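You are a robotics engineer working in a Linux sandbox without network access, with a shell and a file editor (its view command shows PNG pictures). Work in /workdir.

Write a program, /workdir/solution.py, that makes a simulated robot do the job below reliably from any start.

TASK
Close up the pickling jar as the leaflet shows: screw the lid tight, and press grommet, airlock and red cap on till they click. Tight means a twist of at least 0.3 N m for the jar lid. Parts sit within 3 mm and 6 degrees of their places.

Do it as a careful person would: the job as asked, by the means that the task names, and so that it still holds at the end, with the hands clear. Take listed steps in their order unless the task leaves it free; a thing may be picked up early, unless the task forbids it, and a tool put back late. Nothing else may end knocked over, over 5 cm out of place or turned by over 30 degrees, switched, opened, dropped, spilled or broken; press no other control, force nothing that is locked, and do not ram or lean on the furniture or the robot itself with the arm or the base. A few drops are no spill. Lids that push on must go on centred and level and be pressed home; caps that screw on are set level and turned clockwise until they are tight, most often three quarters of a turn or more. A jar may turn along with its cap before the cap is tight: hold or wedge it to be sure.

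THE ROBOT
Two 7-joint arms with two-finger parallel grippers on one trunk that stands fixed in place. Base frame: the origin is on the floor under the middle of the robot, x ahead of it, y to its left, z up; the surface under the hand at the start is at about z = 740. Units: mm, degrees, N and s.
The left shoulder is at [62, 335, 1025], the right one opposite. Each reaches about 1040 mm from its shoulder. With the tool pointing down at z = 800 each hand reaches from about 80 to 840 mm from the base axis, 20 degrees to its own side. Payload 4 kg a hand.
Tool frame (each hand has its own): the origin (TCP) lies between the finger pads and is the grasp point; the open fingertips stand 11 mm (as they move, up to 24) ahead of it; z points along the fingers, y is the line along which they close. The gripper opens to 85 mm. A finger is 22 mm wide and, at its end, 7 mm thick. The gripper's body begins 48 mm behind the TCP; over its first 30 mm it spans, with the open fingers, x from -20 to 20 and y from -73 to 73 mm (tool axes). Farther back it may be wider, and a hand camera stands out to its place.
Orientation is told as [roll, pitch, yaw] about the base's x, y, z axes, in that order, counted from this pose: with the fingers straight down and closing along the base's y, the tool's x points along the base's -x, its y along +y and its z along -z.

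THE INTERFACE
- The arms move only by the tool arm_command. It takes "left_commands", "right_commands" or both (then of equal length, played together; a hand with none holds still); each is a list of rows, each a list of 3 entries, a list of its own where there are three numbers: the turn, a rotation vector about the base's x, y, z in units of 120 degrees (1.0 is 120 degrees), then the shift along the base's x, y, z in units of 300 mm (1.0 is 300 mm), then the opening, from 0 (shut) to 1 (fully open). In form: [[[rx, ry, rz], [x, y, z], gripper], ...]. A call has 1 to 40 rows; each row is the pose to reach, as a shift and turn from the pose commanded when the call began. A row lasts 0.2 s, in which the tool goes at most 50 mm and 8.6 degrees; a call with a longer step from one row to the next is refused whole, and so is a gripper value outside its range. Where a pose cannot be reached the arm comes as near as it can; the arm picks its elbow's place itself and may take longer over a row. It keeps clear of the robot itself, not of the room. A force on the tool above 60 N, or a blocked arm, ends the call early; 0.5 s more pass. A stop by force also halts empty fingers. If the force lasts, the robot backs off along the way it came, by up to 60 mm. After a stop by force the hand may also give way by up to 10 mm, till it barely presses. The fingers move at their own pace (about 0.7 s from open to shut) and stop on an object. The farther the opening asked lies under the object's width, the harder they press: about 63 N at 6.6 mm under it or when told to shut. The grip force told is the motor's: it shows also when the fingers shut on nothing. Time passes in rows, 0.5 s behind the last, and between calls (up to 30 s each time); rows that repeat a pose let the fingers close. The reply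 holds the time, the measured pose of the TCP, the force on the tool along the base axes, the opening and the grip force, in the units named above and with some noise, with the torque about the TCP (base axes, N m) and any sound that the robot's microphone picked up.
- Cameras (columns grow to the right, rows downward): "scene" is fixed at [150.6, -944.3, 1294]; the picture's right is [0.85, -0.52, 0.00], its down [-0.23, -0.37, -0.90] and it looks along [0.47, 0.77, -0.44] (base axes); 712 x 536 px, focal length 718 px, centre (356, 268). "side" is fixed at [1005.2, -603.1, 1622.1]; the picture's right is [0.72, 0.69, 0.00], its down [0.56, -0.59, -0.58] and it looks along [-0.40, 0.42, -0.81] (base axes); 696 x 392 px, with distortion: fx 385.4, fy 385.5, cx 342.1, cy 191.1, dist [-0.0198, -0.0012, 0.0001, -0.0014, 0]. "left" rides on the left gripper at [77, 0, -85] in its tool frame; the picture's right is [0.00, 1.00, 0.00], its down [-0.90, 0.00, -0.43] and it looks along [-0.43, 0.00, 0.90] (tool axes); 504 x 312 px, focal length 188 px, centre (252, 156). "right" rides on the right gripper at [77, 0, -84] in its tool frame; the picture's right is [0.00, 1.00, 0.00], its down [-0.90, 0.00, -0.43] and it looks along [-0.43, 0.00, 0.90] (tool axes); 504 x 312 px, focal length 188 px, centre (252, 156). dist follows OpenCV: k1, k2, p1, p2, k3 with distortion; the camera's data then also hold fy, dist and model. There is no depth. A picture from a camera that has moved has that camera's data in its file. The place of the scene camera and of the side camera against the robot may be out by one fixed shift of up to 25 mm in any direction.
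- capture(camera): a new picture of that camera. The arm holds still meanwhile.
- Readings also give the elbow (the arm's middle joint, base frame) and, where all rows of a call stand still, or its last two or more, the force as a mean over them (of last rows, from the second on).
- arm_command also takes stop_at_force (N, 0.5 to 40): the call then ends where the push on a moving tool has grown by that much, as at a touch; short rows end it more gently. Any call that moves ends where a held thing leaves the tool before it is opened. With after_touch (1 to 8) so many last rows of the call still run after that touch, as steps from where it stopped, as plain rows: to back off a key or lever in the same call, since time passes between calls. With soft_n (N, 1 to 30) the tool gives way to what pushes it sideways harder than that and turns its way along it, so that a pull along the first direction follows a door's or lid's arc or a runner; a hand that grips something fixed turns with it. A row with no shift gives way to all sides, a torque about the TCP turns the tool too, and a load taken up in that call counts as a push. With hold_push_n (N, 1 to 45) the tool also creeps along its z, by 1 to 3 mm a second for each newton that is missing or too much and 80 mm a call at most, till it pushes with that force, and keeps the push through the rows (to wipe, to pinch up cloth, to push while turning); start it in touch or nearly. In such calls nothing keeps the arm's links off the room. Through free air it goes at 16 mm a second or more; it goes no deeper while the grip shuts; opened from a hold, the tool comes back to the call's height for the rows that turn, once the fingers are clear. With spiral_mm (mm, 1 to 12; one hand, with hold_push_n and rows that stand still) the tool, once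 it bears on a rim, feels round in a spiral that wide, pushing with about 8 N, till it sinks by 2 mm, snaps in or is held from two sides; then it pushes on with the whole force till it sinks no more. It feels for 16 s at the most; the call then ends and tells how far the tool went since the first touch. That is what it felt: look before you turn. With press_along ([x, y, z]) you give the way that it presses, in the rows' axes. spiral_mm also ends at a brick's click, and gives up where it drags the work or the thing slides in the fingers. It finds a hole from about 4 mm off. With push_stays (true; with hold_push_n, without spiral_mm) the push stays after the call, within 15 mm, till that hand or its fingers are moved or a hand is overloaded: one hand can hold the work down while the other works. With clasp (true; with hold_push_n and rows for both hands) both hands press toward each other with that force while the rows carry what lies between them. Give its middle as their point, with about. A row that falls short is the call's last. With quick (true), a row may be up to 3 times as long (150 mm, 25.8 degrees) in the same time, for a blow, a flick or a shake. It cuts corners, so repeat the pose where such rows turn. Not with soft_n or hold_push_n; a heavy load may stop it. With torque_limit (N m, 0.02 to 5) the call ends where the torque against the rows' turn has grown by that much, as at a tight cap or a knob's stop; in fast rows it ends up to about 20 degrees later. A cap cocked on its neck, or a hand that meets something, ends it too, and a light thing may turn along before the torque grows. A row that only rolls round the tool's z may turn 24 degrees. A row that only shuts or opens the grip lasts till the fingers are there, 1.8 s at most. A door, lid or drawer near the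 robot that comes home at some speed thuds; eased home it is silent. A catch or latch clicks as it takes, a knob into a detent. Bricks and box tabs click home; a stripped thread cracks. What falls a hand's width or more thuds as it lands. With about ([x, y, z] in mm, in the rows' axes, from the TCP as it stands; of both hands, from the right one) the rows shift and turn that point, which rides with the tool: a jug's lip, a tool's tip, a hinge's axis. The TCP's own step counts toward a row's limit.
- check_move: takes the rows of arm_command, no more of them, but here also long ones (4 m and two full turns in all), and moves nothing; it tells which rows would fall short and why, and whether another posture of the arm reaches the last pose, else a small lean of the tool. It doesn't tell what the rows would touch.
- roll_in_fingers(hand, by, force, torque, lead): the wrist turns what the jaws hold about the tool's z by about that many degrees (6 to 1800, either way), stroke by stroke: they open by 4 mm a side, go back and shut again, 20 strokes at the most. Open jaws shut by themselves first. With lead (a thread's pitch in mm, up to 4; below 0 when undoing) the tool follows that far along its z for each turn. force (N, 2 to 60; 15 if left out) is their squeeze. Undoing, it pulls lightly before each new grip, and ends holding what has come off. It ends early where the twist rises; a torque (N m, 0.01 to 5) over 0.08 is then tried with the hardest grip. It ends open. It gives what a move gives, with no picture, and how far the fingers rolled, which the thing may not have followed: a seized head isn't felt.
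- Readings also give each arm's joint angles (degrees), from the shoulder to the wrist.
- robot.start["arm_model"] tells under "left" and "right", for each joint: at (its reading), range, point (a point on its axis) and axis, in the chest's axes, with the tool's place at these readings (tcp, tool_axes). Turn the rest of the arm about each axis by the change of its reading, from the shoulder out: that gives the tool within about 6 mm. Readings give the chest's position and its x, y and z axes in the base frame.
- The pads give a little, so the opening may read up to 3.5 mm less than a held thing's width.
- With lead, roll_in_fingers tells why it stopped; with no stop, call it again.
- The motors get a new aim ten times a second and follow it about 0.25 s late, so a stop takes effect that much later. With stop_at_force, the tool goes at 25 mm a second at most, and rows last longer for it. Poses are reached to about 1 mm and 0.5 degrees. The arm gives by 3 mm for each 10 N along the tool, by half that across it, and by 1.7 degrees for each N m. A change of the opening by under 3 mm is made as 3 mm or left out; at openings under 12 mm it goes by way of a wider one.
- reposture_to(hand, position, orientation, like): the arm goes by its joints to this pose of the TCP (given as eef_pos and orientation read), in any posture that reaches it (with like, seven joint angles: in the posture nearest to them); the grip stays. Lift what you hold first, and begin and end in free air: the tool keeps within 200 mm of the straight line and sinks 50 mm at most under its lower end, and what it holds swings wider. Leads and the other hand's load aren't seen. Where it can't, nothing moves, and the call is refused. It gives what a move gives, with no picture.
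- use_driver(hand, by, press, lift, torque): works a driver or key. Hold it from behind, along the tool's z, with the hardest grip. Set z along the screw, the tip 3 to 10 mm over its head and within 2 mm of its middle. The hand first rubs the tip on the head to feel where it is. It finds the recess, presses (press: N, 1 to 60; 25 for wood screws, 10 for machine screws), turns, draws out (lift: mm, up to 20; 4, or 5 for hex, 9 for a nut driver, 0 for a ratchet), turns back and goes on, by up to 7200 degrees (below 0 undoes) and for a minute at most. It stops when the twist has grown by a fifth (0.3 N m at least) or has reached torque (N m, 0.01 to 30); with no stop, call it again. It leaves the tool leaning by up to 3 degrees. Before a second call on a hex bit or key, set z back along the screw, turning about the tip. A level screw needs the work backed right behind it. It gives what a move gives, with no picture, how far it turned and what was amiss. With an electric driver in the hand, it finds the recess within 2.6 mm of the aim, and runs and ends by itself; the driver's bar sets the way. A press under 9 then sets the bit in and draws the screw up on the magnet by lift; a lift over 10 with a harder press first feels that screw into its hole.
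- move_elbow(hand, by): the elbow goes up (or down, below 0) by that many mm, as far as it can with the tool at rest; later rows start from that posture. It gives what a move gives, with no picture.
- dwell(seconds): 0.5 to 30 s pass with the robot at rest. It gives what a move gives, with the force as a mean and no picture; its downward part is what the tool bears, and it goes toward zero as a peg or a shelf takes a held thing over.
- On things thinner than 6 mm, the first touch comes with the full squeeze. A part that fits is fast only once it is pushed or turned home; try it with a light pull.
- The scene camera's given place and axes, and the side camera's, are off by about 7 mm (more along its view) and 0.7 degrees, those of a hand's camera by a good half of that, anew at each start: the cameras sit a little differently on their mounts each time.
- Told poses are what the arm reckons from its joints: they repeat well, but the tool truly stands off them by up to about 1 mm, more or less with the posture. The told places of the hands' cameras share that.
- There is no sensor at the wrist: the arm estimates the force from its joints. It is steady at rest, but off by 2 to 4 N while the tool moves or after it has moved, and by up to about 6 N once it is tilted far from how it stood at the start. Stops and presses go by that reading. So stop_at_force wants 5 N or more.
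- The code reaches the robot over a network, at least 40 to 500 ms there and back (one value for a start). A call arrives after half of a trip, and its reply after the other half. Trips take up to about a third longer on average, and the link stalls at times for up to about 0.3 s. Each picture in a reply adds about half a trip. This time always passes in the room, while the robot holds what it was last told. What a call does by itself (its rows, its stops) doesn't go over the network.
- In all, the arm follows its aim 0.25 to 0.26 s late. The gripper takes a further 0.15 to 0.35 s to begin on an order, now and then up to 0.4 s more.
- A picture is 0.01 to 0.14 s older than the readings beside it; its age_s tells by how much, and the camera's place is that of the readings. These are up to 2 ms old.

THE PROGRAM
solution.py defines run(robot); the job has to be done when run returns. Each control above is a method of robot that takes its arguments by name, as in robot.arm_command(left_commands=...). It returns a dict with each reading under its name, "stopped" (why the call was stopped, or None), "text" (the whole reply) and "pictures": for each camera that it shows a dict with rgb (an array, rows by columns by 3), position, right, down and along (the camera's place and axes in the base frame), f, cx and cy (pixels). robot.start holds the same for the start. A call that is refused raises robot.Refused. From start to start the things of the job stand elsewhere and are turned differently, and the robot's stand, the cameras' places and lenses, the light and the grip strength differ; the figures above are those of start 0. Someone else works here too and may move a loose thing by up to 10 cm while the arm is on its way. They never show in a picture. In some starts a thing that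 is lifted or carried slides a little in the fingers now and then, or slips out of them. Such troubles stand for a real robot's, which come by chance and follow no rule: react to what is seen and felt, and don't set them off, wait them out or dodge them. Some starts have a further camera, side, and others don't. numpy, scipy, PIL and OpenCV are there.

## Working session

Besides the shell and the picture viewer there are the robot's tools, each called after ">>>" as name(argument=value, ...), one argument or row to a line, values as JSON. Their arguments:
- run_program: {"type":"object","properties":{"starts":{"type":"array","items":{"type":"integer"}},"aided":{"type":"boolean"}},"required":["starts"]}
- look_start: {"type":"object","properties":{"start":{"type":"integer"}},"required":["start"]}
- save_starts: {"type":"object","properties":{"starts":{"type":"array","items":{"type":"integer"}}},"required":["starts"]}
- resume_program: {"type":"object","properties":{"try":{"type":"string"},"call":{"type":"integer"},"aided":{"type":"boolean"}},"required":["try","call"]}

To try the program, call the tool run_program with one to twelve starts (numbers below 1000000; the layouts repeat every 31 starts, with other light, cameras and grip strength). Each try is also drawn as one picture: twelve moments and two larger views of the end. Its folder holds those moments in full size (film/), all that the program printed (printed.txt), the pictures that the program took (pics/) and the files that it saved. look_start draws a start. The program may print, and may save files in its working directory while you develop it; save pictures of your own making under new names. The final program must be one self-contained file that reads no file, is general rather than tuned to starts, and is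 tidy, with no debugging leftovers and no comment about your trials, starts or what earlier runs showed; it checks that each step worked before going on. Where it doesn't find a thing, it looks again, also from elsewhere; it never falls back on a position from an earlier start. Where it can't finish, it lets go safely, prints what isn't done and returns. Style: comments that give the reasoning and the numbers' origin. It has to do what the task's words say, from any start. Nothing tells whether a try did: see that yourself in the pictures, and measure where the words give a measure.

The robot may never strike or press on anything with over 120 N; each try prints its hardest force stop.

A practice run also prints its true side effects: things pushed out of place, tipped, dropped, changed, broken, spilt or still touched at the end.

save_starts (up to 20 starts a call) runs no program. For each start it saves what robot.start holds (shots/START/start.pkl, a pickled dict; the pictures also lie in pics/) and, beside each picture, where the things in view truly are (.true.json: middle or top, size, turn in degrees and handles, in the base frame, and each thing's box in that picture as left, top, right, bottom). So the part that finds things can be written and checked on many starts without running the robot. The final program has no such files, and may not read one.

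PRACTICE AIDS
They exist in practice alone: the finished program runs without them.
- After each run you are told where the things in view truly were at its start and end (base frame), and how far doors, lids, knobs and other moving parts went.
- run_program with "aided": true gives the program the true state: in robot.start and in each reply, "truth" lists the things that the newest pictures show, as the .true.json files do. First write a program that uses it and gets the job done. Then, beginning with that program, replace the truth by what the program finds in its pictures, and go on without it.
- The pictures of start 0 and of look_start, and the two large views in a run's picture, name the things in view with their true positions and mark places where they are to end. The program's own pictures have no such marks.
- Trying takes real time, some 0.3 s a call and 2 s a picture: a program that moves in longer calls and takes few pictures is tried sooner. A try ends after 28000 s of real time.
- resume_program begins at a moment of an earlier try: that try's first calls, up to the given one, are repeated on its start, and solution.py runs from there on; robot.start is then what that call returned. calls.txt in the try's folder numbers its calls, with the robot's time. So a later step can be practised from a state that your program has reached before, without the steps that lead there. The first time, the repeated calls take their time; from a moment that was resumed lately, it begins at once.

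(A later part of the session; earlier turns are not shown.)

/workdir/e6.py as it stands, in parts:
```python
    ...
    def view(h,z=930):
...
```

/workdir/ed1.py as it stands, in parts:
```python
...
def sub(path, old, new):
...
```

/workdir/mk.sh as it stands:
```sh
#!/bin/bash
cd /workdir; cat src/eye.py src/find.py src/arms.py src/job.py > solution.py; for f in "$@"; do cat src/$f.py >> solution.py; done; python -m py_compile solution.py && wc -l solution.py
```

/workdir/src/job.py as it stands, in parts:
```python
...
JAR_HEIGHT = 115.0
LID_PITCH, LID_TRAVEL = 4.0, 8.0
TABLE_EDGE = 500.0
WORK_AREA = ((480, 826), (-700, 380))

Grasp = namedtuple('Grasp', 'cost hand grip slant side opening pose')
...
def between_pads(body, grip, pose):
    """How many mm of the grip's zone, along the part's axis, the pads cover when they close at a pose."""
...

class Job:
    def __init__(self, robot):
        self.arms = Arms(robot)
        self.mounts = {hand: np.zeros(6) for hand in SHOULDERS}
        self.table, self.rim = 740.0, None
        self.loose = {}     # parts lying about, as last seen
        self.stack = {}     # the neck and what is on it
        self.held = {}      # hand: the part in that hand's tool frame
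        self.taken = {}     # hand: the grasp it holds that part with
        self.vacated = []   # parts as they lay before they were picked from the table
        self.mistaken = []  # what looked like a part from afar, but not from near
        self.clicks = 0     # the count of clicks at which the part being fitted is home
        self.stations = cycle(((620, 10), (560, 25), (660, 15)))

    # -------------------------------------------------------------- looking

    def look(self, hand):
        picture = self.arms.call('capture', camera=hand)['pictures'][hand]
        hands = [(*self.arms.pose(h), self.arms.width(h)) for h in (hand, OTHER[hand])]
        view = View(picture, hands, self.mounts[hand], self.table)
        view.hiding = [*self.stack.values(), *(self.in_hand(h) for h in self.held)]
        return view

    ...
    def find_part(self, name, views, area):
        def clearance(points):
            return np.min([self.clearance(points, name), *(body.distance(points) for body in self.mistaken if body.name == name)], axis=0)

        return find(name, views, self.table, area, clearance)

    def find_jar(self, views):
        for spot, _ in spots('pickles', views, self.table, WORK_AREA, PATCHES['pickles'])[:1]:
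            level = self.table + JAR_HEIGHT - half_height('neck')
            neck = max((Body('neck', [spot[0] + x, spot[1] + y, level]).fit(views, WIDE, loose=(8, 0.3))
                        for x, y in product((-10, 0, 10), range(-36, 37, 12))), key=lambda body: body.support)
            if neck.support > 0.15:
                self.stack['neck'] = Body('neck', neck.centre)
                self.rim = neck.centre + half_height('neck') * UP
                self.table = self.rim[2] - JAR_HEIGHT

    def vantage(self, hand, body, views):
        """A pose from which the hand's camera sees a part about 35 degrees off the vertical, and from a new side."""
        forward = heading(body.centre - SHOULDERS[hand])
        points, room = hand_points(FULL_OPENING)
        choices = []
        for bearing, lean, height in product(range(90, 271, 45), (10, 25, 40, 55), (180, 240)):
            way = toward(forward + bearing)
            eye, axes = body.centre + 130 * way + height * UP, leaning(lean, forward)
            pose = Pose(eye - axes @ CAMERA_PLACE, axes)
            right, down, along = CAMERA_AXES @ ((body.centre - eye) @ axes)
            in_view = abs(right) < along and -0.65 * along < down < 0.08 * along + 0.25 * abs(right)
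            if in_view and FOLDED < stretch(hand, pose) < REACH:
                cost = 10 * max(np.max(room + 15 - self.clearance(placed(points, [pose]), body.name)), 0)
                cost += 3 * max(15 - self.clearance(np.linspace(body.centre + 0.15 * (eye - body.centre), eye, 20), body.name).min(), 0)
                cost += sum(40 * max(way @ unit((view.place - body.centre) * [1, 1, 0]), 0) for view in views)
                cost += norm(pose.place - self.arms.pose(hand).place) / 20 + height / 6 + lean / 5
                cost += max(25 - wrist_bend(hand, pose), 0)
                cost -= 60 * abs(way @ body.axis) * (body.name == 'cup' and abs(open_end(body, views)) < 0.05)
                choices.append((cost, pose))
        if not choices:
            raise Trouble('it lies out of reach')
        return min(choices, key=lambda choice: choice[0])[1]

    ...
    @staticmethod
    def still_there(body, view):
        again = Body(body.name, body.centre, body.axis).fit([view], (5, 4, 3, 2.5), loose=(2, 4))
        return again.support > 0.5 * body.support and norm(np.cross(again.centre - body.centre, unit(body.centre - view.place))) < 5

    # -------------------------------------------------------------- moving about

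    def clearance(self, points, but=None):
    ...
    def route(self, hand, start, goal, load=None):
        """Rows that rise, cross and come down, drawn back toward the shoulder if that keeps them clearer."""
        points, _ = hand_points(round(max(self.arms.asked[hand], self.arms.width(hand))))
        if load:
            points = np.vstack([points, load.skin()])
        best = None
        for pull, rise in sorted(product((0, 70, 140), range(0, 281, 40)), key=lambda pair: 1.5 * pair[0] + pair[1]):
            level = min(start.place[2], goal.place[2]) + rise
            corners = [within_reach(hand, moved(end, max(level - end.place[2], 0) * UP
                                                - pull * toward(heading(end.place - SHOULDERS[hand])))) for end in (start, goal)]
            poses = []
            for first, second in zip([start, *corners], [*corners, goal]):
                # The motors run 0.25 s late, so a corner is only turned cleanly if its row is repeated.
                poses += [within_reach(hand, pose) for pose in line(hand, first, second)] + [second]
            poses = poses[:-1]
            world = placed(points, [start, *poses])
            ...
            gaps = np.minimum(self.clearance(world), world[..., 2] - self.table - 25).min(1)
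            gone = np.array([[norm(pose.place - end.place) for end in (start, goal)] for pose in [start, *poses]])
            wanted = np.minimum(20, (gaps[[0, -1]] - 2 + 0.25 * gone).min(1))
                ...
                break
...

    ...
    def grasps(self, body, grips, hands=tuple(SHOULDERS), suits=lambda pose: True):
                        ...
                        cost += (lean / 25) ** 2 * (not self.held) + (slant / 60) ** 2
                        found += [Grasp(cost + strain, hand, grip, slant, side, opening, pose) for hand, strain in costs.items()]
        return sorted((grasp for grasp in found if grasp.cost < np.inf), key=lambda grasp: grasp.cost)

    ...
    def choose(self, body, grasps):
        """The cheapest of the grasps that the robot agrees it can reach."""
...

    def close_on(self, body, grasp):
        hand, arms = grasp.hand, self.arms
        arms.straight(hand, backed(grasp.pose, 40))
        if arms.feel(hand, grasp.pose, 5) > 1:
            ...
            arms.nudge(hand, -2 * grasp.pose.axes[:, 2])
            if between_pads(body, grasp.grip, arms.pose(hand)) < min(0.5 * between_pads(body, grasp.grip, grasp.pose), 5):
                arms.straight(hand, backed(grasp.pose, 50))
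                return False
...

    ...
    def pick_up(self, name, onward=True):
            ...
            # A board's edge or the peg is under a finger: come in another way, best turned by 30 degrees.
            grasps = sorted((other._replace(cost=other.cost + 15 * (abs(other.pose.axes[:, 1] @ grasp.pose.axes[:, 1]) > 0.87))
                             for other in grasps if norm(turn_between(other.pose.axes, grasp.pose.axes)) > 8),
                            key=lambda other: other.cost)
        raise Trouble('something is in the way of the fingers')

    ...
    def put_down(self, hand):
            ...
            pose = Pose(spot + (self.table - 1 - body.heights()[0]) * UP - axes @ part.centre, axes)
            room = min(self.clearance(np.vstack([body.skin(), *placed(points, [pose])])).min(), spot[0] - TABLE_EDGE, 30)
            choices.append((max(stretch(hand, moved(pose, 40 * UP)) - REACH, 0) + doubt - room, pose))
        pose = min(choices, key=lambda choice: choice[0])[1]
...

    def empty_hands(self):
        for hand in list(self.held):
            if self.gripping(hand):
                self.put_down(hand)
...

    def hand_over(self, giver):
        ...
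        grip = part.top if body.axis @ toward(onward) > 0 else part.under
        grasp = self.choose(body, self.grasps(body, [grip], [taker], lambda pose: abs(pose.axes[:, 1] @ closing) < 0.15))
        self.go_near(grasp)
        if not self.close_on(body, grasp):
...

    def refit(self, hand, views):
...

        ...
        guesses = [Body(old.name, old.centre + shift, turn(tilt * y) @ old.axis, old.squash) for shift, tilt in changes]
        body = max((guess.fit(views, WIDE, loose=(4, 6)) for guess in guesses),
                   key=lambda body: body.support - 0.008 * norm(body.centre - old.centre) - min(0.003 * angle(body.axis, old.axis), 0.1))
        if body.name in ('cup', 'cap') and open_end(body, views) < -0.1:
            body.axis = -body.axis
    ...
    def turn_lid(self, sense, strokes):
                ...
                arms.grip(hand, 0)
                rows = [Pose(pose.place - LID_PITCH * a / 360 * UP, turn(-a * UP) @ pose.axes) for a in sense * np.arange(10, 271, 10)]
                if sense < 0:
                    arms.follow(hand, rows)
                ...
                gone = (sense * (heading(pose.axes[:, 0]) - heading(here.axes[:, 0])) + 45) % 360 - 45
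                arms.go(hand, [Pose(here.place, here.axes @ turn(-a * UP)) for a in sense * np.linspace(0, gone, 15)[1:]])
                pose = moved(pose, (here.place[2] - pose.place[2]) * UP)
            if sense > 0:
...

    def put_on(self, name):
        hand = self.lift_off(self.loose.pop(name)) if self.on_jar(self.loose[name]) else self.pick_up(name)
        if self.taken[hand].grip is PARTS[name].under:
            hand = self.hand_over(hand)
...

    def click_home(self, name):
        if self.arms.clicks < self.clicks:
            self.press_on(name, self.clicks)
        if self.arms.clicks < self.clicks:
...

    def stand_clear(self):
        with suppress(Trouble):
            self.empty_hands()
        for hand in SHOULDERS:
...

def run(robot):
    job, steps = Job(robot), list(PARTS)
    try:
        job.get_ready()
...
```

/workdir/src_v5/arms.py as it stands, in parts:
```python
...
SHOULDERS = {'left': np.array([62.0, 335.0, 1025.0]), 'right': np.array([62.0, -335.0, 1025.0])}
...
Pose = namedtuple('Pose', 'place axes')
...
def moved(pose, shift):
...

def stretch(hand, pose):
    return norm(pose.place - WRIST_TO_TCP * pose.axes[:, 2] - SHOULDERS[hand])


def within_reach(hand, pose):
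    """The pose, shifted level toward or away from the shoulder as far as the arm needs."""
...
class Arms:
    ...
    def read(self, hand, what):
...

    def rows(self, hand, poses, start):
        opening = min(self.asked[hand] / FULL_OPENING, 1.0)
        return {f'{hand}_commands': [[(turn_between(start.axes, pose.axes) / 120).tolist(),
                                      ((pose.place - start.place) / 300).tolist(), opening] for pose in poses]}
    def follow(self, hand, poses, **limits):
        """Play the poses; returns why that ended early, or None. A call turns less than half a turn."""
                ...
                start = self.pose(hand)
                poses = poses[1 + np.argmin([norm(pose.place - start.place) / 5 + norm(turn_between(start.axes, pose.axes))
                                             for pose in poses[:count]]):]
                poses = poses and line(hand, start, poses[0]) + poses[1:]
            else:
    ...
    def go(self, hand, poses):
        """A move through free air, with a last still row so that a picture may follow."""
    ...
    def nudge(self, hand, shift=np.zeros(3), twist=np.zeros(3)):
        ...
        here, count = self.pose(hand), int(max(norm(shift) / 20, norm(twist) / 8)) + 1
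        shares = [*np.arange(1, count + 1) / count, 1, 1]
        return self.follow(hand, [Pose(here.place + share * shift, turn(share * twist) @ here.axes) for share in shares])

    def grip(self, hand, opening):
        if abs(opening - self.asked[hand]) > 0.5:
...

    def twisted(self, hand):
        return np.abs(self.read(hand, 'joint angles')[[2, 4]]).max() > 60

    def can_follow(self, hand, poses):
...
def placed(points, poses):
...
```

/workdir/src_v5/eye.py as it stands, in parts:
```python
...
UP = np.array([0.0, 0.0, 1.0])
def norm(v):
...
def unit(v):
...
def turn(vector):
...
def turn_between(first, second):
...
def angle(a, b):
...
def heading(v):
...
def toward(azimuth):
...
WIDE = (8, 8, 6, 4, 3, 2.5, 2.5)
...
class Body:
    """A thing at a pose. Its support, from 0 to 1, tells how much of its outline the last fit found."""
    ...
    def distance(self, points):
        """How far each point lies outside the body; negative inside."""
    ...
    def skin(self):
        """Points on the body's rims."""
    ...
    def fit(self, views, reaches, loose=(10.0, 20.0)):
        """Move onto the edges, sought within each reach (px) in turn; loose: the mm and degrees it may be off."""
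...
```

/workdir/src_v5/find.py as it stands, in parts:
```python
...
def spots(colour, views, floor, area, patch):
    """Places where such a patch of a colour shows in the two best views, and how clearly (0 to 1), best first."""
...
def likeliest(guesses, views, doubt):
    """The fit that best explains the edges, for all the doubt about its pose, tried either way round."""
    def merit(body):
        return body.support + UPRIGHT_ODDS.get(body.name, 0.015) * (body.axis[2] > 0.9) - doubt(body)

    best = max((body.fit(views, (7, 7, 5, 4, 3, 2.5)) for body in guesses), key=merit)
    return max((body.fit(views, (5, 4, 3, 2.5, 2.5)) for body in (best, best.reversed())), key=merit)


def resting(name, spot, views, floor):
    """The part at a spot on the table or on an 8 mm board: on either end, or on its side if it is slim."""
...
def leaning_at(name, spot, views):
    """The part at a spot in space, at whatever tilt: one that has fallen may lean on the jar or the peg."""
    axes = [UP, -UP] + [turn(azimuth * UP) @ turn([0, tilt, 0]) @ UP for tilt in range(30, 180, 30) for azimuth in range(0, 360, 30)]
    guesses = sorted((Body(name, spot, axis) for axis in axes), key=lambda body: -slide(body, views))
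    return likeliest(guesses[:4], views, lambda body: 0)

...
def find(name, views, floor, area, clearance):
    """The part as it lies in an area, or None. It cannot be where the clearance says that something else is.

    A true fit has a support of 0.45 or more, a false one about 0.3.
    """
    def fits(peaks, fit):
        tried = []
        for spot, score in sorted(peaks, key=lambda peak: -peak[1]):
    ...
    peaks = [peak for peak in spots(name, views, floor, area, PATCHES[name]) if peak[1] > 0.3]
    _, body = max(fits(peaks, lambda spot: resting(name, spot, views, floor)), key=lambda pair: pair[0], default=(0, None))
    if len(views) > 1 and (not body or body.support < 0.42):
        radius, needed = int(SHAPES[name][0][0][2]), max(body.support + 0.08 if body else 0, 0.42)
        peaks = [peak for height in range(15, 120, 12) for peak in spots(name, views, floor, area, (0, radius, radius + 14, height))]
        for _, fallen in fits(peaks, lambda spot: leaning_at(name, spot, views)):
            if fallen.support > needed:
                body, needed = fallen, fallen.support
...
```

```bash
cd /workdir; cat > z3.py <<'EOF'
from ed1 import *
F,A,J='src/find.py','src/arms.py','src/job.py'
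sub(F,'''    axes = [UP, -UP] + [turn(azimuth * UP) @ turn([0, tilt, 0]) @ UP for tilt in range(30, 180, 30) for azimuth in range(0, 360, 30)]
''','''    axes = [UP, -UP] + [turn(azimuth * UP) @ turn([0, tilt, 0]) @ UP
                        for tilt, azimuth in product(range(30, 180, 30), range(0, 360, 30))]
''')
sub(F,'''    A true fit has a support of 0.45 or more, a false one about 0.3.
    """
    def fits(peaks, fit):
''','''    Fingers, glints and blur take about half of a true outline, so a support under 0.3 counts as chance. Under 0.42
    the part may lie otherwise than flat, and is also sought at every height up to the jar's.
    """
    def fits(peaks, fit):
''')
sub(F,'''    _, body = max(fits(peaks, lambda spot: resting(name, spot, views, floor)), key=lambda pair: pair[0], default=(0, None))
''','''    found = fits(peaks, lambda spot: resting(name, spot, views, floor))
    _, body = max(found, key=lambda pair: pair[0], default=(0, None))
''')
sub(F,'''        peaks = [peak for height in range(15, 120, 12) for peak in spots(name, views, floor, area, (0, radius, radius + 14, height))]
''','''        peaks = [peak for height in range(15, 120, 12)
                 for peak in spots(name, views, floor, area, (0, radius, radius + 14, height))]
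''')
sub(A,'''                poses = poses[1 + np.argmin([norm(pose.place - start.place) / 5 + norm(turn_between(start.axes, pose.axes))
                                             for pose in poses[:count]]):]
''','''                away = [norm(pose.place - start.place) / 5 + norm(turn_between(start.axes, pose.axes))
                        for pose in poses[:count]]
                poses = poses[np.argmin(away) + 1:]
''')
sub(A,'''        shares = [*np.arange(1, count + 1) / count, 1, 1]
        return self.follow(hand, [Pose(here.place + share * shift, turn(share * twist) @ here.axes) for share in shares])
''','''        return self.follow(hand, [Pose(here.place + share * shift, turn(share * twist) @ here.axes)
                                  for share in (*np.arange(1, count + 1) / count, 1, 1)])
''')
sub(A,'''    def rows(self, hand, poses, start):
''','''    def rows(self, hand, poses, start):
        """The poses as the interface wants them: from the start, in units of 120 degrees and 300 mm."""
''')
sub(A,'''    def twisted(self, hand):
''','''    def twisted(self, hand):
        """Whether joint 3 or 5 has wandered so far from zero that the wrist is about to turn over."""
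''')
sub(A,'''def stretch(hand, pose):
''','''def stretch(hand, pose):
    """The distance from shoulder to wrist."""
''')
sub(J,'''TABLE_EDGE = 500.0
WORK_AREA = ((480, 826), (-700, 380))
''','''TABLE_EDGE = 500.0
WORK_AREA = ((480, 826), (-700, 380))       # x from the table's edge to the leaflets, y as far as the hands reach
''')
sub(J,'''LID_PITCH, LID_TRAVEL = 4.0, 8.0
''','''LID_PITCH, LID_TRAVEL = 4.0, 8.0            # the lid comes down 8 mm in two turns
''')
sub(J,'''class Job:
    def __init__''','''class Job:
    """What is known of the jar and its parts, and the steps that put them together."""

    def __init__''')
sub(J,'''        self.stations = cycle(((620, 10), (560, 25), (660, 15)))
''','''        self.stations = cycle(((620, 10), (560, 25), (660, 15)))    # x and lean of each next survey
''')
sub(J,'''    def look(self, hand):
''','''    def look(self, hand):
        """Take a picture with a hand's camera."""
''')
sub(J,'''        def clearance(points):
            return np.min([self.clearance(points, name), *(body.distance(points) for body in self.mistaken if body.name == name)], axis=0)
''','''        """Look for a part where nothing else is, and where no closer look has shown that it is not."""
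        def clearance(points):
            ruled_out = [body.distance(points) for body in self.mistaken if body.name == name]
            return np.min([self.clearance(points, name), *ruled_out], axis=0)
''')
sub(J,'''    def find_jar(self, views):
''','''    def find_jar(self, views):
        """Find the jar roughly by its green contents, then exactly by its neck, which gives the table's level too."""
''')
sub(J,'''        """A pose from which the hand's camera sees a part about 35 degrees off the vertical, and from a new side."""
''','''        """A pose from which the hand's camera sees a part about 35 degrees off the vertical, and from a new side.

        Costs are for, in turn: lacking room for the hand, things in the line of sight, a side that was seen before,
        a long way and a poor view, a straight wrist. A cup's end has to be seen to tell if it is the open one.
        """
''')
sub(J,'''                cost += 3 * max(15 - self.clearance(np.linspace(body.centre + 0.15 * (eye - body.centre), eye, 20), body.name).min(), 0)
''','''                cost += 3 * max(15 - self.clearance(np.linspace(body.centre, eye, 21)[3:], body.name).min(), 0)
''')
sub(J,'''    def still_there(body, view):
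        again = Body(body.name, body.centre, body.axis).fit([view], (5, 4, 3, 2.5), loose=(2, 4))
        return again.support > 0.5 * body.support and norm(np.cross(again.centre - body.centre, unit(body.centre - view.place))) < 5
''','''    def still_there(body, view):
        """Whether a new picture shows the part within 5 mm, across the line of sight, of where it was."""
        again = Body(body.name, body.centre, body.axis).fit([view], (5, 4, 3, 2.5), loose=(2, 4))
        aside = norm(np.cross(again.centre - body.centre, unit(body.centre - view.place)))
        return again.support > 0.5 * body.support and aside < 5
''')
sub(J,'''            corners = [within_reach(hand, moved(end, max(level - end.place[2], 0) * UP
                                                - pull * toward(heading(end.place - SHOULDERS[hand])))) for end in (start, goal)]
            poses = []
''','''            corners, poses = [], []
            for end in (start, goal):
                outward = toward(heading(end.place - SHOULDERS[hand]))
                corners.append(within_reach(hand, moved(end, max(level - end.place[2], 0) * UP - pull * outward)))
''')
sub(J,'''            gone = np.array([[norm(pose.place - end.place)''','''            # 20 mm of room are wanted, but near either end hardly more than there is at that end.
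            gone = np.array([[norm(pose.place - end.place)''')
sub(J,'''                        found += [Grasp(cost + strain, hand, grip, slant, side, opening, pose) for hand, strain in costs.items()]
''','''                        found += [Grasp(cost + costs[hand], hand, grip, slant, side, opening, pose) for hand in hands]
''')
sub(J,'''    def close_on(self, body, grasp):
''','''    def close_on(self, body, grasp):
        """Feel the way in and shut the fingers. False if they met something first."""
''')
sub(J,'''            if between_pads(body, grasp.grip, arms.pose(hand)) < min(0.5 * between_pads(body, grasp.grip, grasp.pose), 5):
''','''            reached, planned = (between_pads(body, grasp.grip, pose) for pose in (arms.pose(hand), grasp.pose))
            if reached < min(planned / 2, 5):
''')
sub(J,'''            grasps = sorted((other._replace(cost=other.cost + 15 * (abs(other.pose.axes[:, 1] @ grasp.pose.axes[:, 1]) > 0.87))
                             for other in grasps if norm(turn_between(other.pose.axes, grasp.pose.axes)) > 8),
                            key=lambda other: other.cost)
''','''            closing = grasp.pose.axes[:, 1]
            grasps = sorted((other._replace(cost=other.cost + 15 * (abs(other.pose.axes[:, 1] @ closing) > 0.87))
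                             for other in grasps if norm(turn_between(other.pose.axes, grasp.pose.axes)) > 8),
                            key=lambda other: other.cost)
''')
sub(J,'''            room = min(self.clearance(np.vstack([body.skin(), *placed(points, [pose])])).min(), spot[0] - TABLE_EDGE, 30)
''','''            needed = np.vstack([body.skin(), *placed(points, [pose])])
            room = min(self.clearance(needed).min(), spot[0] - TABLE_EDGE, 30)
''')
sub(J,'''    def empty_hands(self):
''','''    def empty_hands(self):
        """Lay down whatever a hand still holds, and open one that has lost its part."""
''')
sub(J,'''        grasp = self.choose(body, self.grasps(body, [grip], [taker], lambda pose: abs(pose.axes[:, 1] @ closing) < 0.15))
''','''        crosswise = self.grasps(body, [grip], [taker], lambda pose: abs(pose.axes[:, 1] @ closing) < 0.15)
        grasp = self.choose(body, crosswise)
''')
sub(J,'''        body = max((guess.fit(views, WIDE, loose=(4, 6)) for guess in guesses),
                   key=lambda body: body.support - 0.008 * norm(body.centre - old.centre) - min(0.003 * angle(body.axis, old.axis), 0.1))
''','''
        def merit(body):
            return body.support - 0.008 * norm(body.centre - old.centre) - min(0.003 * angle(body.axis, old.axis), 0.1)

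        body = max((guess.fit(views, WIDE, loose=(4, 6)) for guess in guesses), key=merit)
''')
sub(J,'''                rows = [Pose(pose.place - LID_PITCH * a / 360 * UP, turn(-a * UP) @ pose.axes) for a in sense * np.arange(10, 271, 10)]
''','''                rows = [Pose(pose.place - LID_PITCH * degrees / 360 * UP, turn(-degrees * UP) @ pose.axes)
                        for degrees in sense * np.arange(10, 271, 10)]
''')
sub(J,'''                arms.go(hand, [Pose(here.place, here.axes @ turn(-a * UP)) for a in sense * np.linspace(0, gone, 15)[1:]])
''','''                arms.go(hand, [Pose(here.place, here.axes @ turn(-degrees * UP))
                               for degrees in sense * np.linspace(0, gone, 15)[1:]])
''')
sub(J,'''    def put_on(self, name):
''','''    def put_on(self, name):
        """Fetch a part, turn it over if need be, set it on the jar and see that it sits there."""
''')
sub(J,'''    def click_home(self, name):
''','''    def click_home(self, name):
        """Press a part that has not clicked as it was set in. One that still does not has to be set in anew."""
''')
sub(J,'''    def stand_clear(self):
''','''    def stand_clear(self):
        """Let go of everything, if need be by feeling straight down for the table, and take the hands away."""
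''')
sub(J,'''def run(robot):
''','''def run(robot):
    """Do the leaflet's steps in order, stopping at one that cannot be done, since the later ones would bury it."""
''')
EOF
python z3.py; ./mk.sh dev; awk 'length>120 {print FILENAME":"FNR": "$0}' src/eye.py src/find.py src/arms.py src/job.py; cat stub.py | head -50
```

```text
1694 solution.py
from lg import *
class Stub:
    class Refused(Exception): pass
    def __init__(s):
        s.p={h:Pose(np.array([450,1.15*SHOULDERS[h][1],980.]),leaning(25,0)) for h in OTHER}; s.w={h:85. for h in OTHER}; s.start=s.reply(); s.path=[]
    def reply(s):
        r={'stopped':None}
        for h in OTHER:
            r[h+'_eef_pos']=s.p[h].place; r[h+'_orientation']=Rotation.from_matrix(s.p[h].axes@DOWN_AXES).as_euler('xyz',degrees=True)
            r[h+'_grip_width']=s.w[h]; r[h+'_grip_force']=3; r[h+'_joint angles']=[0]*7
        return r
    def check_move(s,**k): return {}
    def arm_command(s,**k):
        for h in OTHER:
            p0=s.p[h]
            for t,d,o in k.get(h+'_commands',[]):
                n=Pose(p0.place+np.array(d)*300,turn(np.array(t)*120)@p0.axes)
                assert norm(n.place-s.p[h].place)<50 and norm(turn_between(s.p[h].axes,n.axes))<(8.6 if norm(n.place-s.p[h].place)>.1 else 24)
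                s.p[h]=n; s.w[h]=o*85 or s.hard; s.path.append((dict(s.p),dict(s.w)))
        return s.reply()
def mk():
    s=Stub(); j=Job(s); j.rim=np.array([700,-150,855.]); j.stack['neck']=Body('neck',j.rim-11.5*UP); j.look=lambda h:None; j.refit=lambda h,v:None
    return s,j
if __name__=='__main__':
  from scipy.spatial import cKDTree
  for name in PARTS:
    for c in ([600,100,0],[600,-350,0]):
        s,j=mk(); b=Body(name,np.array(c)+(740+half_height(name))*UP,-UP); j.loose[name]=b
        g=j.options(b,True)[0]; s.hard=g.grip.width; j.go_near(g); j.close_on(b,g); s.path=[]; s.hard=PARTS[name].top.width
        j.gripping=lambda h:True
        try: t=j.hand_over(g.hand)
        except Trouble as e: print(name,e); continue
        gap=min(cKDTree(placed(hand_points(round(w['left']))[0],[p['left']])[0]).query(placed(hand_points(round(w['right']))[0],[p['right']])[0])[0].min() for p,w in s.path)
        low=min(placed(hand_points(85)[0],[p[t]])[0][:,2].min() for p,w in s.path); k=j.taken[t]
        print(name,g.hand,g.slant,'taker slant',k.slant,'z',k.pose.axes[:,2],'x',k.pose.axes[:,0],'bend',round(wrist_bend(t,k.pose)),'gap',round(gap,1),'low',round(low),j.held[t].axis)
```

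```bash
cd /workdir; python - <<'EOF'
s=open('src/dev.py').read()
i=s.index('_DROPS='); open('src/drop.py','w').write(s[i:]); open('src/dev.py','w').write(s[:i])
EOF
./mk.sh dev; python -c "
import random
random.seed(5)
print([31*random.randrange(200,30000)+L for L in (24,25,27,28,29,3,5,19,30,0,1,2)])"
```

```text
1678 solution.py
[638965, 265695, 759713, 370416, 813965, 707547, 860999, 757783, 668545, 544608, 35651, 859818]
```

>>> run_program(
  starts=[638965,265695,759713,370416,813965,707547,860999,757783,668545,544608,35651,859818],
)

```text
start 638965: the program ran to its end; ended at 504 s after 285 calls; force stops 0; side effects: none; picture: runs/019_start638965/film.png
truly, at the start (base frame, mm): glass weight middle [691.0, 235.0, 759.0], turned 170.0 degrees; jar gasket middle [585.0, 48.0, 753.0], turned 121.0 degrees; float cup middle [587.0, -225.0, 756.0], turned 53.0 degrees; jar lid middle [746.0, 58.0, 765.0], turned 130.0 degrees; grommet middle [735.0, -362.0, 756.0], turned 97.0 degrees; airlock middle [725.0, -272.0, 764.0], turned -177.0 degrees; airlock cap middle [577.0, -43.0, 746.0], turned 24.0 degrees; lid board middle [657.0, 133.0, 744.0], turned -84.0 degrees
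truly, at the end (base frame, mm): glass weight middle [700.0, -100.0, 843.0], turned 147.0 degrees; jar gasket middle [700.0, -100.0, 854.0], turned 114.0 degrees; float cup middle [700.0, -102.0, 914.0], turned 61.0 degrees; jar lid middle [700.0, -100.0, 860.0], turned 102.0 degrees; grommet middle [700.0, -100.0, 877.0], turned 175.0 degrees; airlock middle [700.0, -100.0, 901.0], turned -125.0 degrees; airlock cap middle [700.0, -100.0, 938.0], turned 22.0 degrees; spout middle [576.0, -625.0, 801.0], turned -90.0 degrees; airlock board middle [686.0, -369.0, 757.0], turned -91.0 degrees; carbon cartridge middle [685.0, -595.0, 785.0], turned -90.0 degrees; inlet elbow middle [589.0, -685.0, 766.0], turned -90.0 degrees; lid board middle [657.0, 133.0, 744.0], turned -84.0 degrees; mineral cartridge middle [695.0, -665.0, 785.0], turned -90.0 degrees; fittings board middle [595.0, -710.0, 751.0], turned -90.0 degrees; pickling jar middle [700.0, -100.0, 797.0], turned -94.0 degrees; drain stopper middle [595.0, -740.0, 762.0], turned -90.0 degrees
The jar is closed up.

start 265695: the program ran to its end; ended at 537 s after 282 calls; force stops 0; side effects: none; picture: runs/019_start265695/film.png
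truly, at the start (base frame, mm): glass weight middle [581.0, -114.0, 751.0], turned -26.0 degrees; jar gasket middle [751.0, 89.0, 753.0], turned -132.0 degrees; float cup middle [567.0, -205.0, 750.0], turned -141.0 degrees; jar lid middle [751.0, 203.0, 765.0], turned 125.0 degrees; grommet middle [542.0, -395.0, 748.0], turned -2.0 degrees; airlock middle [736.0, -340.0, 765.0], turned -128.0 degrees; airlock cap middle [748.0, -484.0, 746.0], turned 47.0 degrees; pickling jar middle [700.0, -100.0, 797.0], turned -90.0 degrees; spout middle [576.0, -625.0, 801.0], turned -90.0 degrees; lid board middle [666.0, 138.0, 744.0], turned -82.0 degrees; airlock board middle [673.0, -321.0, 757.0], turned -89.0 degrees; carbon cartridge middle [685.0, -595.0, 785.0], turned -90.0 degrees; inlet elbow middle [589.0, -685.0, 766.0], turned -90.0 degrees; mineral cartridge middle [695.0, -665.0, 785.0], turned -90.0 degrees
truly, at the end (base frame, mm): glass weight middle [700.0, -98.0, 843.0], turned -48.0 degrees; jar gasket middle [699.0, -100.0, 854.0], turned -155.0 degrees; float cup middle [701.0, -100.0, 914.0], turned 47.0 degrees; jar lid middle [700.0, -100.0, 860.0], turned 139.0 degrees; grommet middle [700.0, -100.0, 877.0], turned 28.0 degrees; airlock middle [700.0, -100.0, 901.0], turned -152.0 degrees; airlock cap middle [700.0, -100.0, 938.0], turned 149.0 degrees; spout middle [576.0, -625.0, 801.0], turned -90.0 degrees; airlock board middle [668.0, -319.0, 757.0], turned -89.0 degrees; carbon cartridge middle [685.0, -595.0, 785.0], turned -90.0 degrees; inlet elbow middle [589.0, -685.0, 766.0], turned -90.0 degrees; lid board middle [666.0, 138.0, 744.0], turned -82.0 degrees; mineral cartridge middle [695.0, -665.0, 785.0], turned -90.0 degrees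; fittings board middle [595.0, -710.0, 751.0], turned -90.0 degrees; pickling jar middle [700.0, -100.0, 797.0], turned -94.0 degrees; drain stopper middle [595.0, -740.0, 762.0], turned -90.0 degrees
The jar is closed up.

start 759713: the program ran to its end; ended at 526 s after 273 calls; force stops 0; side effects: none; picture: runs/019_start759713/film.png
truly, at the start (base frame, mm): glass weight middle [741.0, 70.0, 759.0], turned -6.0 degrees; jar gasket middle [574.0, 70.0, 750.0], turned -105.0 degrees; float cup middle [524.0, -269.0, 756.0], turned -130.0 degrees; jar lid middle [746.0, 228.0, 765.0], turned 56.0 degrees; grommet middle [582.0, -87.0, 748.0], turned 21.0 degrees; airlock middle [776.0, -416.0, 757.0], turned -22.0 degrees; airlock cap middle [579.0, -478.0, 750.0], turned 56.0 degrees; airlock board middle [660.0, -372.0, 757.0], turned -83.0 degrees; spout middle [576.0, -625.0, 801.0], turned -90.0 degrees
truly, at the end (base frame, mm): glass weight middle [699.0, -100.0, 843.0], turned -11.0 degrees; jar gasket middle [700.0, -101.0, 854.0], turned -129.0 degrees; float cup middle [697.0, -100.0, 914.0], turned -116.0 degrees; jar lid middle [700.0, -100.0, 860.0], turned 56.0 degrees; grommet middle [700.0, -100.0, 877.0], turned 22.0 degrees; airlock middle [700.0, -100.0, 901.0], turned -98.0 degrees; airlock cap middle [700.0, -100.0, 938.0], turned 150.0 degrees; airlock board middle [659.0, -364.0, 757.0], turned -83.0 degrees; spout middle [576.0, -625.0, 801.0], turned -90.0 degrees; carbon cartridge middle [685.0, -595.0, 785.0], turned -90.0 degrees; inlet elbow middle [589.0, -685.0, 766.0], turned -90.0 degrees; lid board middle [688.0, 148.0, 744.0], turned -90.0 degrees; mineral cartridge middle [695.0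, -665.0, 785.0], turned -90.0 degrees; fittings board middle [595.0, -710.0, 751.0], turned -90.0 degrees; pickling jar middle [700.0, -100.0, 797.0], turned -94.0 degrees; drain stopper middle [595.0, -740.0, 762.0], turned -90.0 degrees
float cup: it moved while the hand was on its way
The jar is closed up.

start 370416: the program ran to its end; ended at 2504 s after 1560 calls; force stops 0; side effects: none; picture: runs/019_start370416/film.png
truly, at the start (base frame, mm): glass weight middle [579.0, -146.0, 751.0], turned -155.0 degrees; jar gasket middle [562.0, 79.0, 753.0], turned 177.0 degrees; float cup middle [679.0, -87.0, 756.0], turned 172.0 degrees; jar lid middle [558.0, -14.0, 764.0], turned -178.0 degrees; grommet middle [551.0, -223.0, 748.0], turned 12.0 degrees; airlock middle [673.0, -313.0, 765.0], turned 36.0 degrees; airlock cap middle [622.0, -470.0, 754.0], turned -45.0 degrees; lid board middle [651.0, 67.0, 744.0], turned -81.0 degrees; pickling jar middle [700.0, -200.0, 797.0], turned -90.0 degrees; spout middle [576.0, -725.0, 801.0], turned -90.0 degrees; pickling jar leaflet middle [901.0, 20.0, 873.0], turned -87.0 degrees
truly, at the end (base frame, mm): glass weight middle [699.0, -200.0, 843.0], turned -145.0 degrees; jar gasket middle [700.0, -200.0, 854.0], turned 147.0 degrees; float cup middle [679.0, -87.0, 756.0], turned 172.0 degrees; jar lid middle [700.0, -200.0, 860.0], turned 160.0 degrees; grommet middle [551.0, -223.0, 748.0], turned 12.0 degrees; airlock middle [673.0, -313.0, 765.0], turned 36.0 degrees; airlock cap middle [622.0, -470.0, 754.0], turned -45.0 degrees; airlock board middle [707.0, -397.0, 757.0], turned -88.0 degrees; pickling jar middle [700.0, -200.0, 797.0], turned -94.0 degrees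; spout middle [576.0, -725.0, 801.0], turned -90.0 degrees; carbon cartridge middle [685.0, -695.0, 785.0], turned -90.0 degrees; lid board middle [651.0, 67.0, 744.0], turned -81.0 degrees
lid: it does not get tight
lid: it does not get tight
lid: it does not get tight
lid: it does not get tight
lid: it does not get tight
lid: it does not get tight
Not done: lid, grommet, airlock, float cup, red cap

start 813965: the program ran to its end; ended at 596 s after 346 calls; force stops 0; side effects: none; picture: runs/019_start813965/film.png
truly, at the start (base frame, mm): glass weight middle [596.0, -27.0, 756.0], turned -155.0 degrees; jar gasket middle [593.0, -201.0, 745.0], turned 142.0 degrees; float cup middle [687.0, -368.0, 764.0], turned -112.0 degrees; jar lid middle [663.0, 105.0, 765.0], turned 173.0 degrees; grommet middle [618.0, -396.0, 756.0], turned 44.0 degrees; airlock middle [522.0, -226.0, 757.0], turned 127.0 degrees; airlock cap middle [685.0, -499.0, 754.0], turned 32.0 degrees; spout middle [576.0, -675.0, 801.0], turned -90.0 degrees; carbon cartridge middle [685.0, -645.0, 785.0], turned -90.0 degrees; airlock board middle [705.0, -408.0, 757.0], turned -83.0 degrees; inlet elbow middle [589.0, -735.0, 766.0], turned -90.0 degrees; lid board middle [666.0, 86.0, 744.0], turned -100.0 degrees; mineral cartridge middle [695.0, -715.0, 785.0], turned -90.0 degrees; pickling jar middle [700.0, -150.0, 797.0], turned -90.0 degrees; fittings board middle [595.0, -760.0, 751.0], turned -90.0 degrees; drain stopper middle [595.0, -790.0, 762.0], turned -90.0 degrees
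truly, at the end (base frame, mm): glass weight middle [699.0, -150.0, 843.0], turned -146.0 degrees; jar gasket middle [700.0, -151.0, 854.0], turned 165.0 degrees; float cup middle [700.0, -151.0, 914.0], turned -84.0 degrees; jar lid middle [700.0, -150.0, 860.0], turned 146.0 degrees; grommet middle [700.0, -150.0, 877.0], turned 71.0 degrees; airlock middle [700.0, -150.0, 901.0], turned 126.0 degrees; airlock cap middle [700.0, -150.0, 938.0], turned 75.0 degrees; airlock board middle [705.0, -408.0, 757.0], turned -83.0 degrees; spout middle [576.0, -675.0, 801.0], turned -90.0 degrees; pickling jar middle [700.0, -150.0, 797.0], turned -94.0 degrees; carbon cartridge middle [685.0, -645.0, 785.0], turned -90.0 degrees; inlet elbow middle [589.0, -735.0, 766.0], turned -90.0 degrees; lid board middle [666.0, 86.0, 744.0], turned -100.0 degrees
The jar is closed up.

start 707547: the program ran to its end; ended at 495 s after 265 calls; force stops 0; side effects: none; picture: runs/019_start707547/film.png
truly, at the start (base frame, mm): glass weight middle [657.0, 287.0, 751.0], turned -120.0 degrees; jar gasket middle [590.0, 133.0, 753.0], turned -88.0 degrees; float cup middle [599.0, -127.0, 756.0], turned 35.0 degrees; jar lid middle [584.0, -26.0, 757.0], turned -33.0 degrees; grommet middle [645.0, -464.0, 756.0], turned 135.0 degrees; airlock middle [583.0, -383.0, 765.0], turned -163.0 degrees; airlock cap middle [715.0, -299.0, 754.0], turned -50.0 degrees; spout middle [576.0, -625.0, 801.0], turned -90.0 degrees; carbon cartridge middle [685.0, -595.0, 785.0], turned -90.0 degrees; lid board middle [659.0, 116.0, 744.0], turned -97.0 degrees; airlock board middle [649.0, -364.0, 757.0], turned -108.0 degrees; inlet elbow middle [589.0, -685.0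, 766.0], turned -90.0 degrees; mineral cartridge middle [695.0, -665.0, 785.0], turned -90.0 degrees; pickling jar middle [700.0, -100.0, 797.0], turned -90.0 degrees; fittings board middle [595.0, -710.0, 751.0], turned -90.0 degrees; drain stopper middle [595.0, -740.0, 762.0], turned -90.0 degrees
truly, at the end (base frame, mm): glass weight middle [700.0, -102.0, 843.0], turned -156.0 degrees; jar gasket middle [700.0, -100.0, 854.0], turned -111.0 degrees; float cup middle [699.0, -102.0, 914.0], turned 1.0 degrees; jar lid middle [700.0, -100.0, 860.0], turned -47.0 degrees; grommet middle [700.0, -100.0, 877.0], turned 174.0 degrees; airlock middle [700.0, -100.0, 901.0], turned -134.0 degrees; airlock cap middle [700.0, -100.0, 938.0], turned -22.0 degrees; airlock board middle [650.0, -364.0, 757.0], turned -107.0 degrees; spout middle [576.0, -625.0, 801.0], turned -90.0 degrees; carbon cartridge middle [685.0, -595.0, 785.0], turned -90.0 degrees; inlet elbow middle [589.0, -685.0, 766.0], turned -90.0 degrees; lid board middle [659.0, 116.0, 744.0], turned -97.0 degrees; mineral cartridge middle [695.0, -665.0, 785.0], turned -90.0 degrees; fittings board middle [595.0, -710.0, 751.0], turned -90.0 degrees; pickling jar middle [700.0, -100.0, 797.0], turned -94.0 degrees; drain stopper middle [595.0, -740.0, 762.0], turned -90.0 degrees
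The jar is closed up.

start 860999: the program ran to its end; ended at 547 s after 297 calls; force stops 0; side effects: none; picture: runs/019_start860999/film.png
truly, at the start (base frame, mm): glass weight middle [760.0, 30.0, 759.0], turned -101.0 degrees; jar gasket middle [589.0, 129.0, 753.0], turned 147.0 degrees; float cup middle [694.0, -482.0, 756.0], turned 81.0 degrees; jar lid middle [709.0, 150.0, 765.0], turned 168.0 degrees; grommet middle [599.0, -9.0, 756.0], turned 147.0 degrees; airlock middle [663.0, -298.0, 765.0], turned 148.0 degrees; airlock cap middle [649.0, -369.0, 754.0], turned 152.0 degrees; pickling jar middle [700.0, -100.0, 797.0], turned -90.0 degrees; lid board middle [670.0, 109.0, 744.0], turned -82.0 degrees; airlock board middle [648.0, -289.0, 757.0], turned -104.0 degrees; spout middle [576.0, -625.0, 801.0], turned -90.0 degrees
truly, at the end (base frame, mm): glass weight middle [699.0, -99.0, 843.0], turned -92.0 degrees; jar gasket middle [700.0, -101.0, 854.0], turned 126.0 degrees; float cup middle [699.0, -100.0, 914.0], turned 127.0 degrees; jar lid middle [700.0, -100.0, 860.0], turned 136.0 degrees; grommet middle [700.0, -100.0, 877.0], turned 143.0 degrees; airlock middle [700.0, -100.0, 901.0], turned 158.0 degrees; airlock cap middle [700.0, -100.0, 938.0], turned 180.0 degrees; spout middle [576.0, -625.0, 801.0], turned -90.0 degrees; airlock board middle [653.0, -286.0, 757.0], turned -102.0 degrees; carbon cartridge middle [685.0, -595.0, 785.0], turned -90.0 degrees; inlet elbow middle [589.0, -685.0, 766.0], turned -90.0 degrees; mineral cartridge middle [695.0, -665.0, 785.0], turned -90.0 degrees; fittings board middle [595.0, -710.0, 751.0], turned -90.0 degrees; lid board middle [670.0, 109.0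, 744.0], turned -82.0 degrees; pickling jar middle [700.0, -100.0, 797.0], turned -94.0 degrees; drain stopper middle [595.0, -740.0, 762.0], turned -90.0 degrees
glass weight: it sits askew
glass weight: it moved while the hand was on its way
The jar is closed up.

start 757783: the program ran to its end; ended at 795 s after 417 calls; force stops 0; side effects: none; picture: runs/019_start757783/film.png
truly, at the start (base frame, mm): glass weight middle [751.0, 92.0, 759.0], turned 138.0 degrees; jar gasket middle [535.0, 103.0, 745.0], turned -113.0 degrees; float cup middle [771.0, -469.0, 756.0], turned -63.0 degrees; jar lid middle [728.0, 180.0, 765.0], turned 108.0 degrees; grommet middle [593.0, -71.0, 748.0], turned 76.0 degrees; airlock middle [588.0, -140.0, 757.0], turned 28.0 degrees; airlock cap middle [626.0, -302.0, 754.0], turned 179.0 degrees; airlock board middle [690.0, -321.0, 757.0], turned -79.0 degrees; spout middle [576.0, -625.0, 801.0], turned -90.0 degrees; carbon cartridge middle [685.0, -595.0, 785.0], turned -90.0 degrees; pickling jar middle [700.0, -100.0, 797.0], turned -90.0 degrees; lid board middle [654.0, 159.0, 744.0], turned -73.0 degrees; inlet elbow middle [589.0, -685.0, 766.0], turned -90.0 degrees; mineral cartridge middle [695.0, -665.0, 785.0], turned -90.0 degrees
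truly, at the end (base frame, mm): glass weight middle [701.0, -99.0, 843.0], turned 154.0 degrees; jar gasket middle [700.0, -100.0, 854.0], turned -143.0 degrees; float cup middle [698.0, -100.0, 914.0], turned 0.0 degrees; jar lid middle [700.0, -100.0, 860.0], turned 77.0 degrees; grommet middle [700.0, -100.0, 877.0], turned 74.0 degrees; airlock middle [700.0, -100.0, 901.0], turned 130.0 degrees; airlock cap middle [700.0, -100.0, 938.0], turned -154.0 degrees; spout middle [576.0, -625.0, 801.0], turned -90.0 degrees; airlock board middle [690.0, -321.0, 757.0], turned -79.0 degrees; carbon cartridge middle [685.0, -595.0, 785.0], turned -90.0 degrees; lid board middle [654.0, 159.0, 744.0], turned -73.0 degrees; inlet elbow middle [589.0, -685.0, 766.0], turned -90.0 degrees; mineral cartridge middle [695.0, -665.0, 785.0], turned -90.0 degrees; fittings board middle [595.0, -710.0, 751.0], turned -90.0 degrees; pickling jar middle [700.0, -100.0, 797.0], turned -94.0 degrees; drain stopper middle [595.0, -740.0, 762.0], turned -90.0 degrees
float cup: it slipped out of the fingers
The jar is closed up.

start 668545: the program ran to its end; ended at 1100 s after 485 calls; force stops 0; side effects: pk float on the floor; picture: runs/019_start668545/film.png
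truly, at the start (base frame, mm): glass weight middle [587.0, -196.0, 751.0], turned -20.0 degrees; jar gasket middle [665.0, 107.0, 753.0], turned 165.0 degrees; float cup middle [536.0, -339.0, 750.0], turned -98.0 degrees; jar lid middle [573.0, -109.0, 757.0], turned -166.0 degrees; grommet middle [547.0, -317.0, 750.0], turned 48.0 degrees; airlock middle [753.0, -243.0, 757.0], turned -93.0 degrees; airlock cap middle [612.0, -413.0, 754.0], turned 142.0 degrees; airlock board middle [636.0, -401.0, 757.0], turned -97.0 degrees; spout middle [576.0, -675.0, 801.0], turned -90.0 degrees; carbon cartridge middle [685.0, -645.0, 785.0], turned -90.0 degrees; inlet elbow middle [589.0, -735.0, 766.0], turned -90.0 degrees; pickling jar middle [700.0, -150.0, 797.0], turned -90.0 degrees; lid board middle [676.0, 56.0, 744.0], turned -90.0 degrees
truly, at the end (base frame, mm): glass weight middle [700.0, -150.0, 843.0], turned -10.0 degrees; jar gasket middle [700.0, -150.0, 854.0], turned 159.0 degrees; float cup middle [719.0, -316.0, 10.0], turned -174.0 degrees; jar lid middle [700.0, -150.0, 860.0], turned -172.0 degrees; grommet middle [700.0, -150.0, 877.0], turned 145.0 degrees; airlock middle [700.0, -150.0, 901.0], turned -118.0 degrees; airlock cap middle [612.0, -413.0, 754.0], turned 142.0 degrees; airlock board middle [636.0, -401.0, 757.0], turned -97.0 degrees; spout middle [576.0, -675.0, 801.0], turned -90.0 degrees; pickling jar middle [700.0, -150.0, 797.0], turned -93.0 degrees; carbon cartridge middle [685.0, -645.0, 785.0], turned -90.0 degrees; inlet elbow middle [589.0, -735.0, 766.0], turned -90.0 degrees
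glass weight: the fingers closed to 0 mm without it
grommet: it is not where it was seen
grommet: the float cup had to be moved first
float cup: it is not where it was seen
float cup: it is nowhere to be seen
float cup: it is nowhere to be seen
float cup: it is nowhere to be seen
float cup: it is nowhere to be seen
float cup: it is nowhere to be seen
Not done: float cup, red cap

start 544608: the program ran to its end; ended at 607 s after 282 calls; force stops 0; side effects: none; picture: runs/019_start544608/film.png
truly, at the start (base frame, mm): glass weight middle [558.0, 132.0, 757.0], turned -83.0 degrees; jar gasket middle [604.0, 23.0, 753.0], turned -100.0 degrees; float cup middle [790.0, -284.0, 756.0], turned -157.0 degrees; jar lid middle [541.0, -130.0, 757.0], turned 109.0 degrees; grommet middle [686.0, -464.0, 756.0], turned 171.0 degrees; airlock middle [750.0, -572.0, 757.0], turned -16.0 degrees; airlock cap middle [594.0, -320.0, 746.0], turned -34.0 degrees; lid board middle [655.0, 24.0, 744.0], turned -83.0 degrees; airlock board middle [649.0, -482.0, 757.0], turned -70.0 degrees; spout middle [576.0, -725.0, 801.0], turned -90.0 degrees; pickling jar middle [700.0, -200.0, 797.0], turned -90.0 degrees; pickling jar leaflet middle [896.0, 25.0, 873.0], turned -88.0 degrees
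truly, at the end (base frame, mm): glass weight middle [699.0, -199.0, 843.0], turned -122.0 degrees; jar gasket middle [700.0, -201.0, 854.0], turned -107.0 degrees; float cup middle [701.0, -200.0, 914.0], turned -155.0 degrees; jar lid middle [700.0, -200.0, 860.0], turned 95.0 degrees; grommet middle [700.0, -200.0, 877.0], turned -152.0 degrees; airlock middle [700.0, -200.0, 901.0], turned 174.0 degrees; airlock cap middle [700.0, -200.0, 938.0], turned -6.0 degrees; airlock board middle [644.0, -471.0, 757.0], turned -65.0 degrees; pickling jar middle [700.0, -200.0, 797.0], turned -94.0 degrees; spout middle [576.0, -725.0, 801.0], turned -90.0 degrees; carbon cartridge middle [685.0, -695.0, 785.0], turned -90.0 degrees
The jar is closed up.

start 35651: the program ran to its end; ended at 497 s after 282 calls; force stops 0; side effects: none; picture: runs/019_start35651/film.png
truly, at the start (base frame, mm): glass weight middle [532.0, 157.0, 751.0], turned -56.0 degrees; jar gasket middle [541.0, -40.0, 745.0], turned -4.0 degrees; float cup middle [568.0, -144.0, 756.0], turned 54.0 degrees; jar lid middle [759.0, -6.0, 761.0], turned 98.0 degrees; grommet middle [593.0, -481.0, 748.0], turned 172.0 degrees; airlock middle [780.0, -408.0, 760.0], turned -52.0 degrees; airlock cap middle [574.0, -340.0, 752.0], turned 149.0 degrees; pickling jar middle [700.0, -100.0, 797.0], turned -90.0 degrees; lid board middle [670.0, 130.0, 744.0], turned -90.0 degrees; spout middle [576.0, -625.0, 801.0], turned -90.0 degrees; airlock board middle [670.0, -330.0, 757.0], turned -90.0 degrees; carbon cartridge middle [685.0, -595.0, 785.0], turned -90.0 degrees
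truly, at the end (base frame, mm): glass weight middle [699.0, -100.0, 843.0], turned -77.0 degrees; jar gasket middle [700.0, -100.0, 854.0], turned -10.0 degrees; float cup middle [700.0, -100.0, 914.0], turned 62.0 degrees; jar lid middle [700.0, -100.0, 860.0], turned 112.0 degrees; grommet middle [700.0, -100.0, 877.0], turned -148.0 degrees; airlock middle [700.0, -100.0, 901.0], turned 161.0 degrees; airlock cap middle [700.0, -100.0, 938.0], turned 173.0 degrees; spout middle [576.0, -625.0, 801.0], turned -90.0 degrees; airlock board middle [675.0, -337.0, 757.0], turned -90.0 degrees; carbon cartridge middle [685.0, -595.0, 785.0], turned -90.0 degrees; inlet elbow middle [589.0, -685.0, 766.0], turned -90.0 degrees; lid board middle [670.0, 130.0, 744.0], turned -90.0 degrees; mineral cartridge middle [695.0, -665.0, 785.0], turned -90.0 degrees; fittings board middle [595.0, -710.0, 751.0], turned -90.0 degrees; pickling jar middle [700.0, -100.0, 797.0], turned -94.0 degrees; drain stopper middle [595.0, -740.0, 762.0], turned -90.0 degrees
The jar is closed up.

start 859818: the program ran to its end; ended at 766 s after 395 calls; force stops 0; side effects: none; picture: runs/019_start859818/film.png
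truly, at the start (base frame, mm): glass weight middle [710.0, 225.0, 759.0], turned -75.0 degrees; jar gasket middle [686.0, 137.0, 753.0], turned -156.0 degrees; float cup middle [793.0, -379.0, 756.0], turned 58.0 degrees; jar lid middle [536.0, 89.0, 765.0], turned -14.0 degrees; grommet middle [551.0, -227.0, 748.0], turned -97.0 degrees; airlock middle [699.0, -317.0, 765.0], turned -120.0 degrees; airlock cap middle [577.0, -138.0, 746.0], turned 67.0 degrees; airlock board middle [670.0, -330.0, 757.0], turned -90.0 degrees; pickling jar middle [700.0, -100.0, 797.0], turned -90.0 degrees; lid board middle [645.0, 132.0, 744.0], turned -100.0 degrees
truly, at the end (base frame, mm): glass weight middle [700.0, -102.0, 843.0], turned -97.0 degrees; jar gasket middle [700.0, -101.0, 854.0], turned -24.0 degrees; float cup middle [701.0, -100.0, 914.0], turned 90.0 degrees; jar lid middle [700.0, -100.0, 860.0], turned -41.0 degrees; grommet middle [700.0, -100.0, 877.0], turned -70.0 degrees; airlock middle [700.0, -100.0, 901.0], turned -158.0 degrees; airlock cap middle [700.0, -100.0, 938.0], turned 49.0 degrees; spout middle [576.0, -625.0, 801.0], turned -90.0 degrees; airlock board middle [670.0, -330.0, 757.0], turned -90.0 degrees; carbon cartridge middle [685.0, -595.0, 785.0], turned -90.0 degrees; inlet elbow middle [589.0, -685.0, 766.0], turned -90.0 degrees; lid board middle [645.0, 132.0, 744.0], turned -100.0 degrees; mineral cartridge middle [695.0, -665.0, 785.0], turned -90.0 degrees; fittings board middle [595.0, -710.0, 751.0], turned -90.0 degrees; pickling jar middle [700.0, -100.0, 797.0], turned -93.0 degrees; drain stopper middle [595.0, -740.0, 762.0], turned -90.0 degrees
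gasket: it slipped out of the fingers
grommet: it is the wrong way up
The jar is closed up.
```

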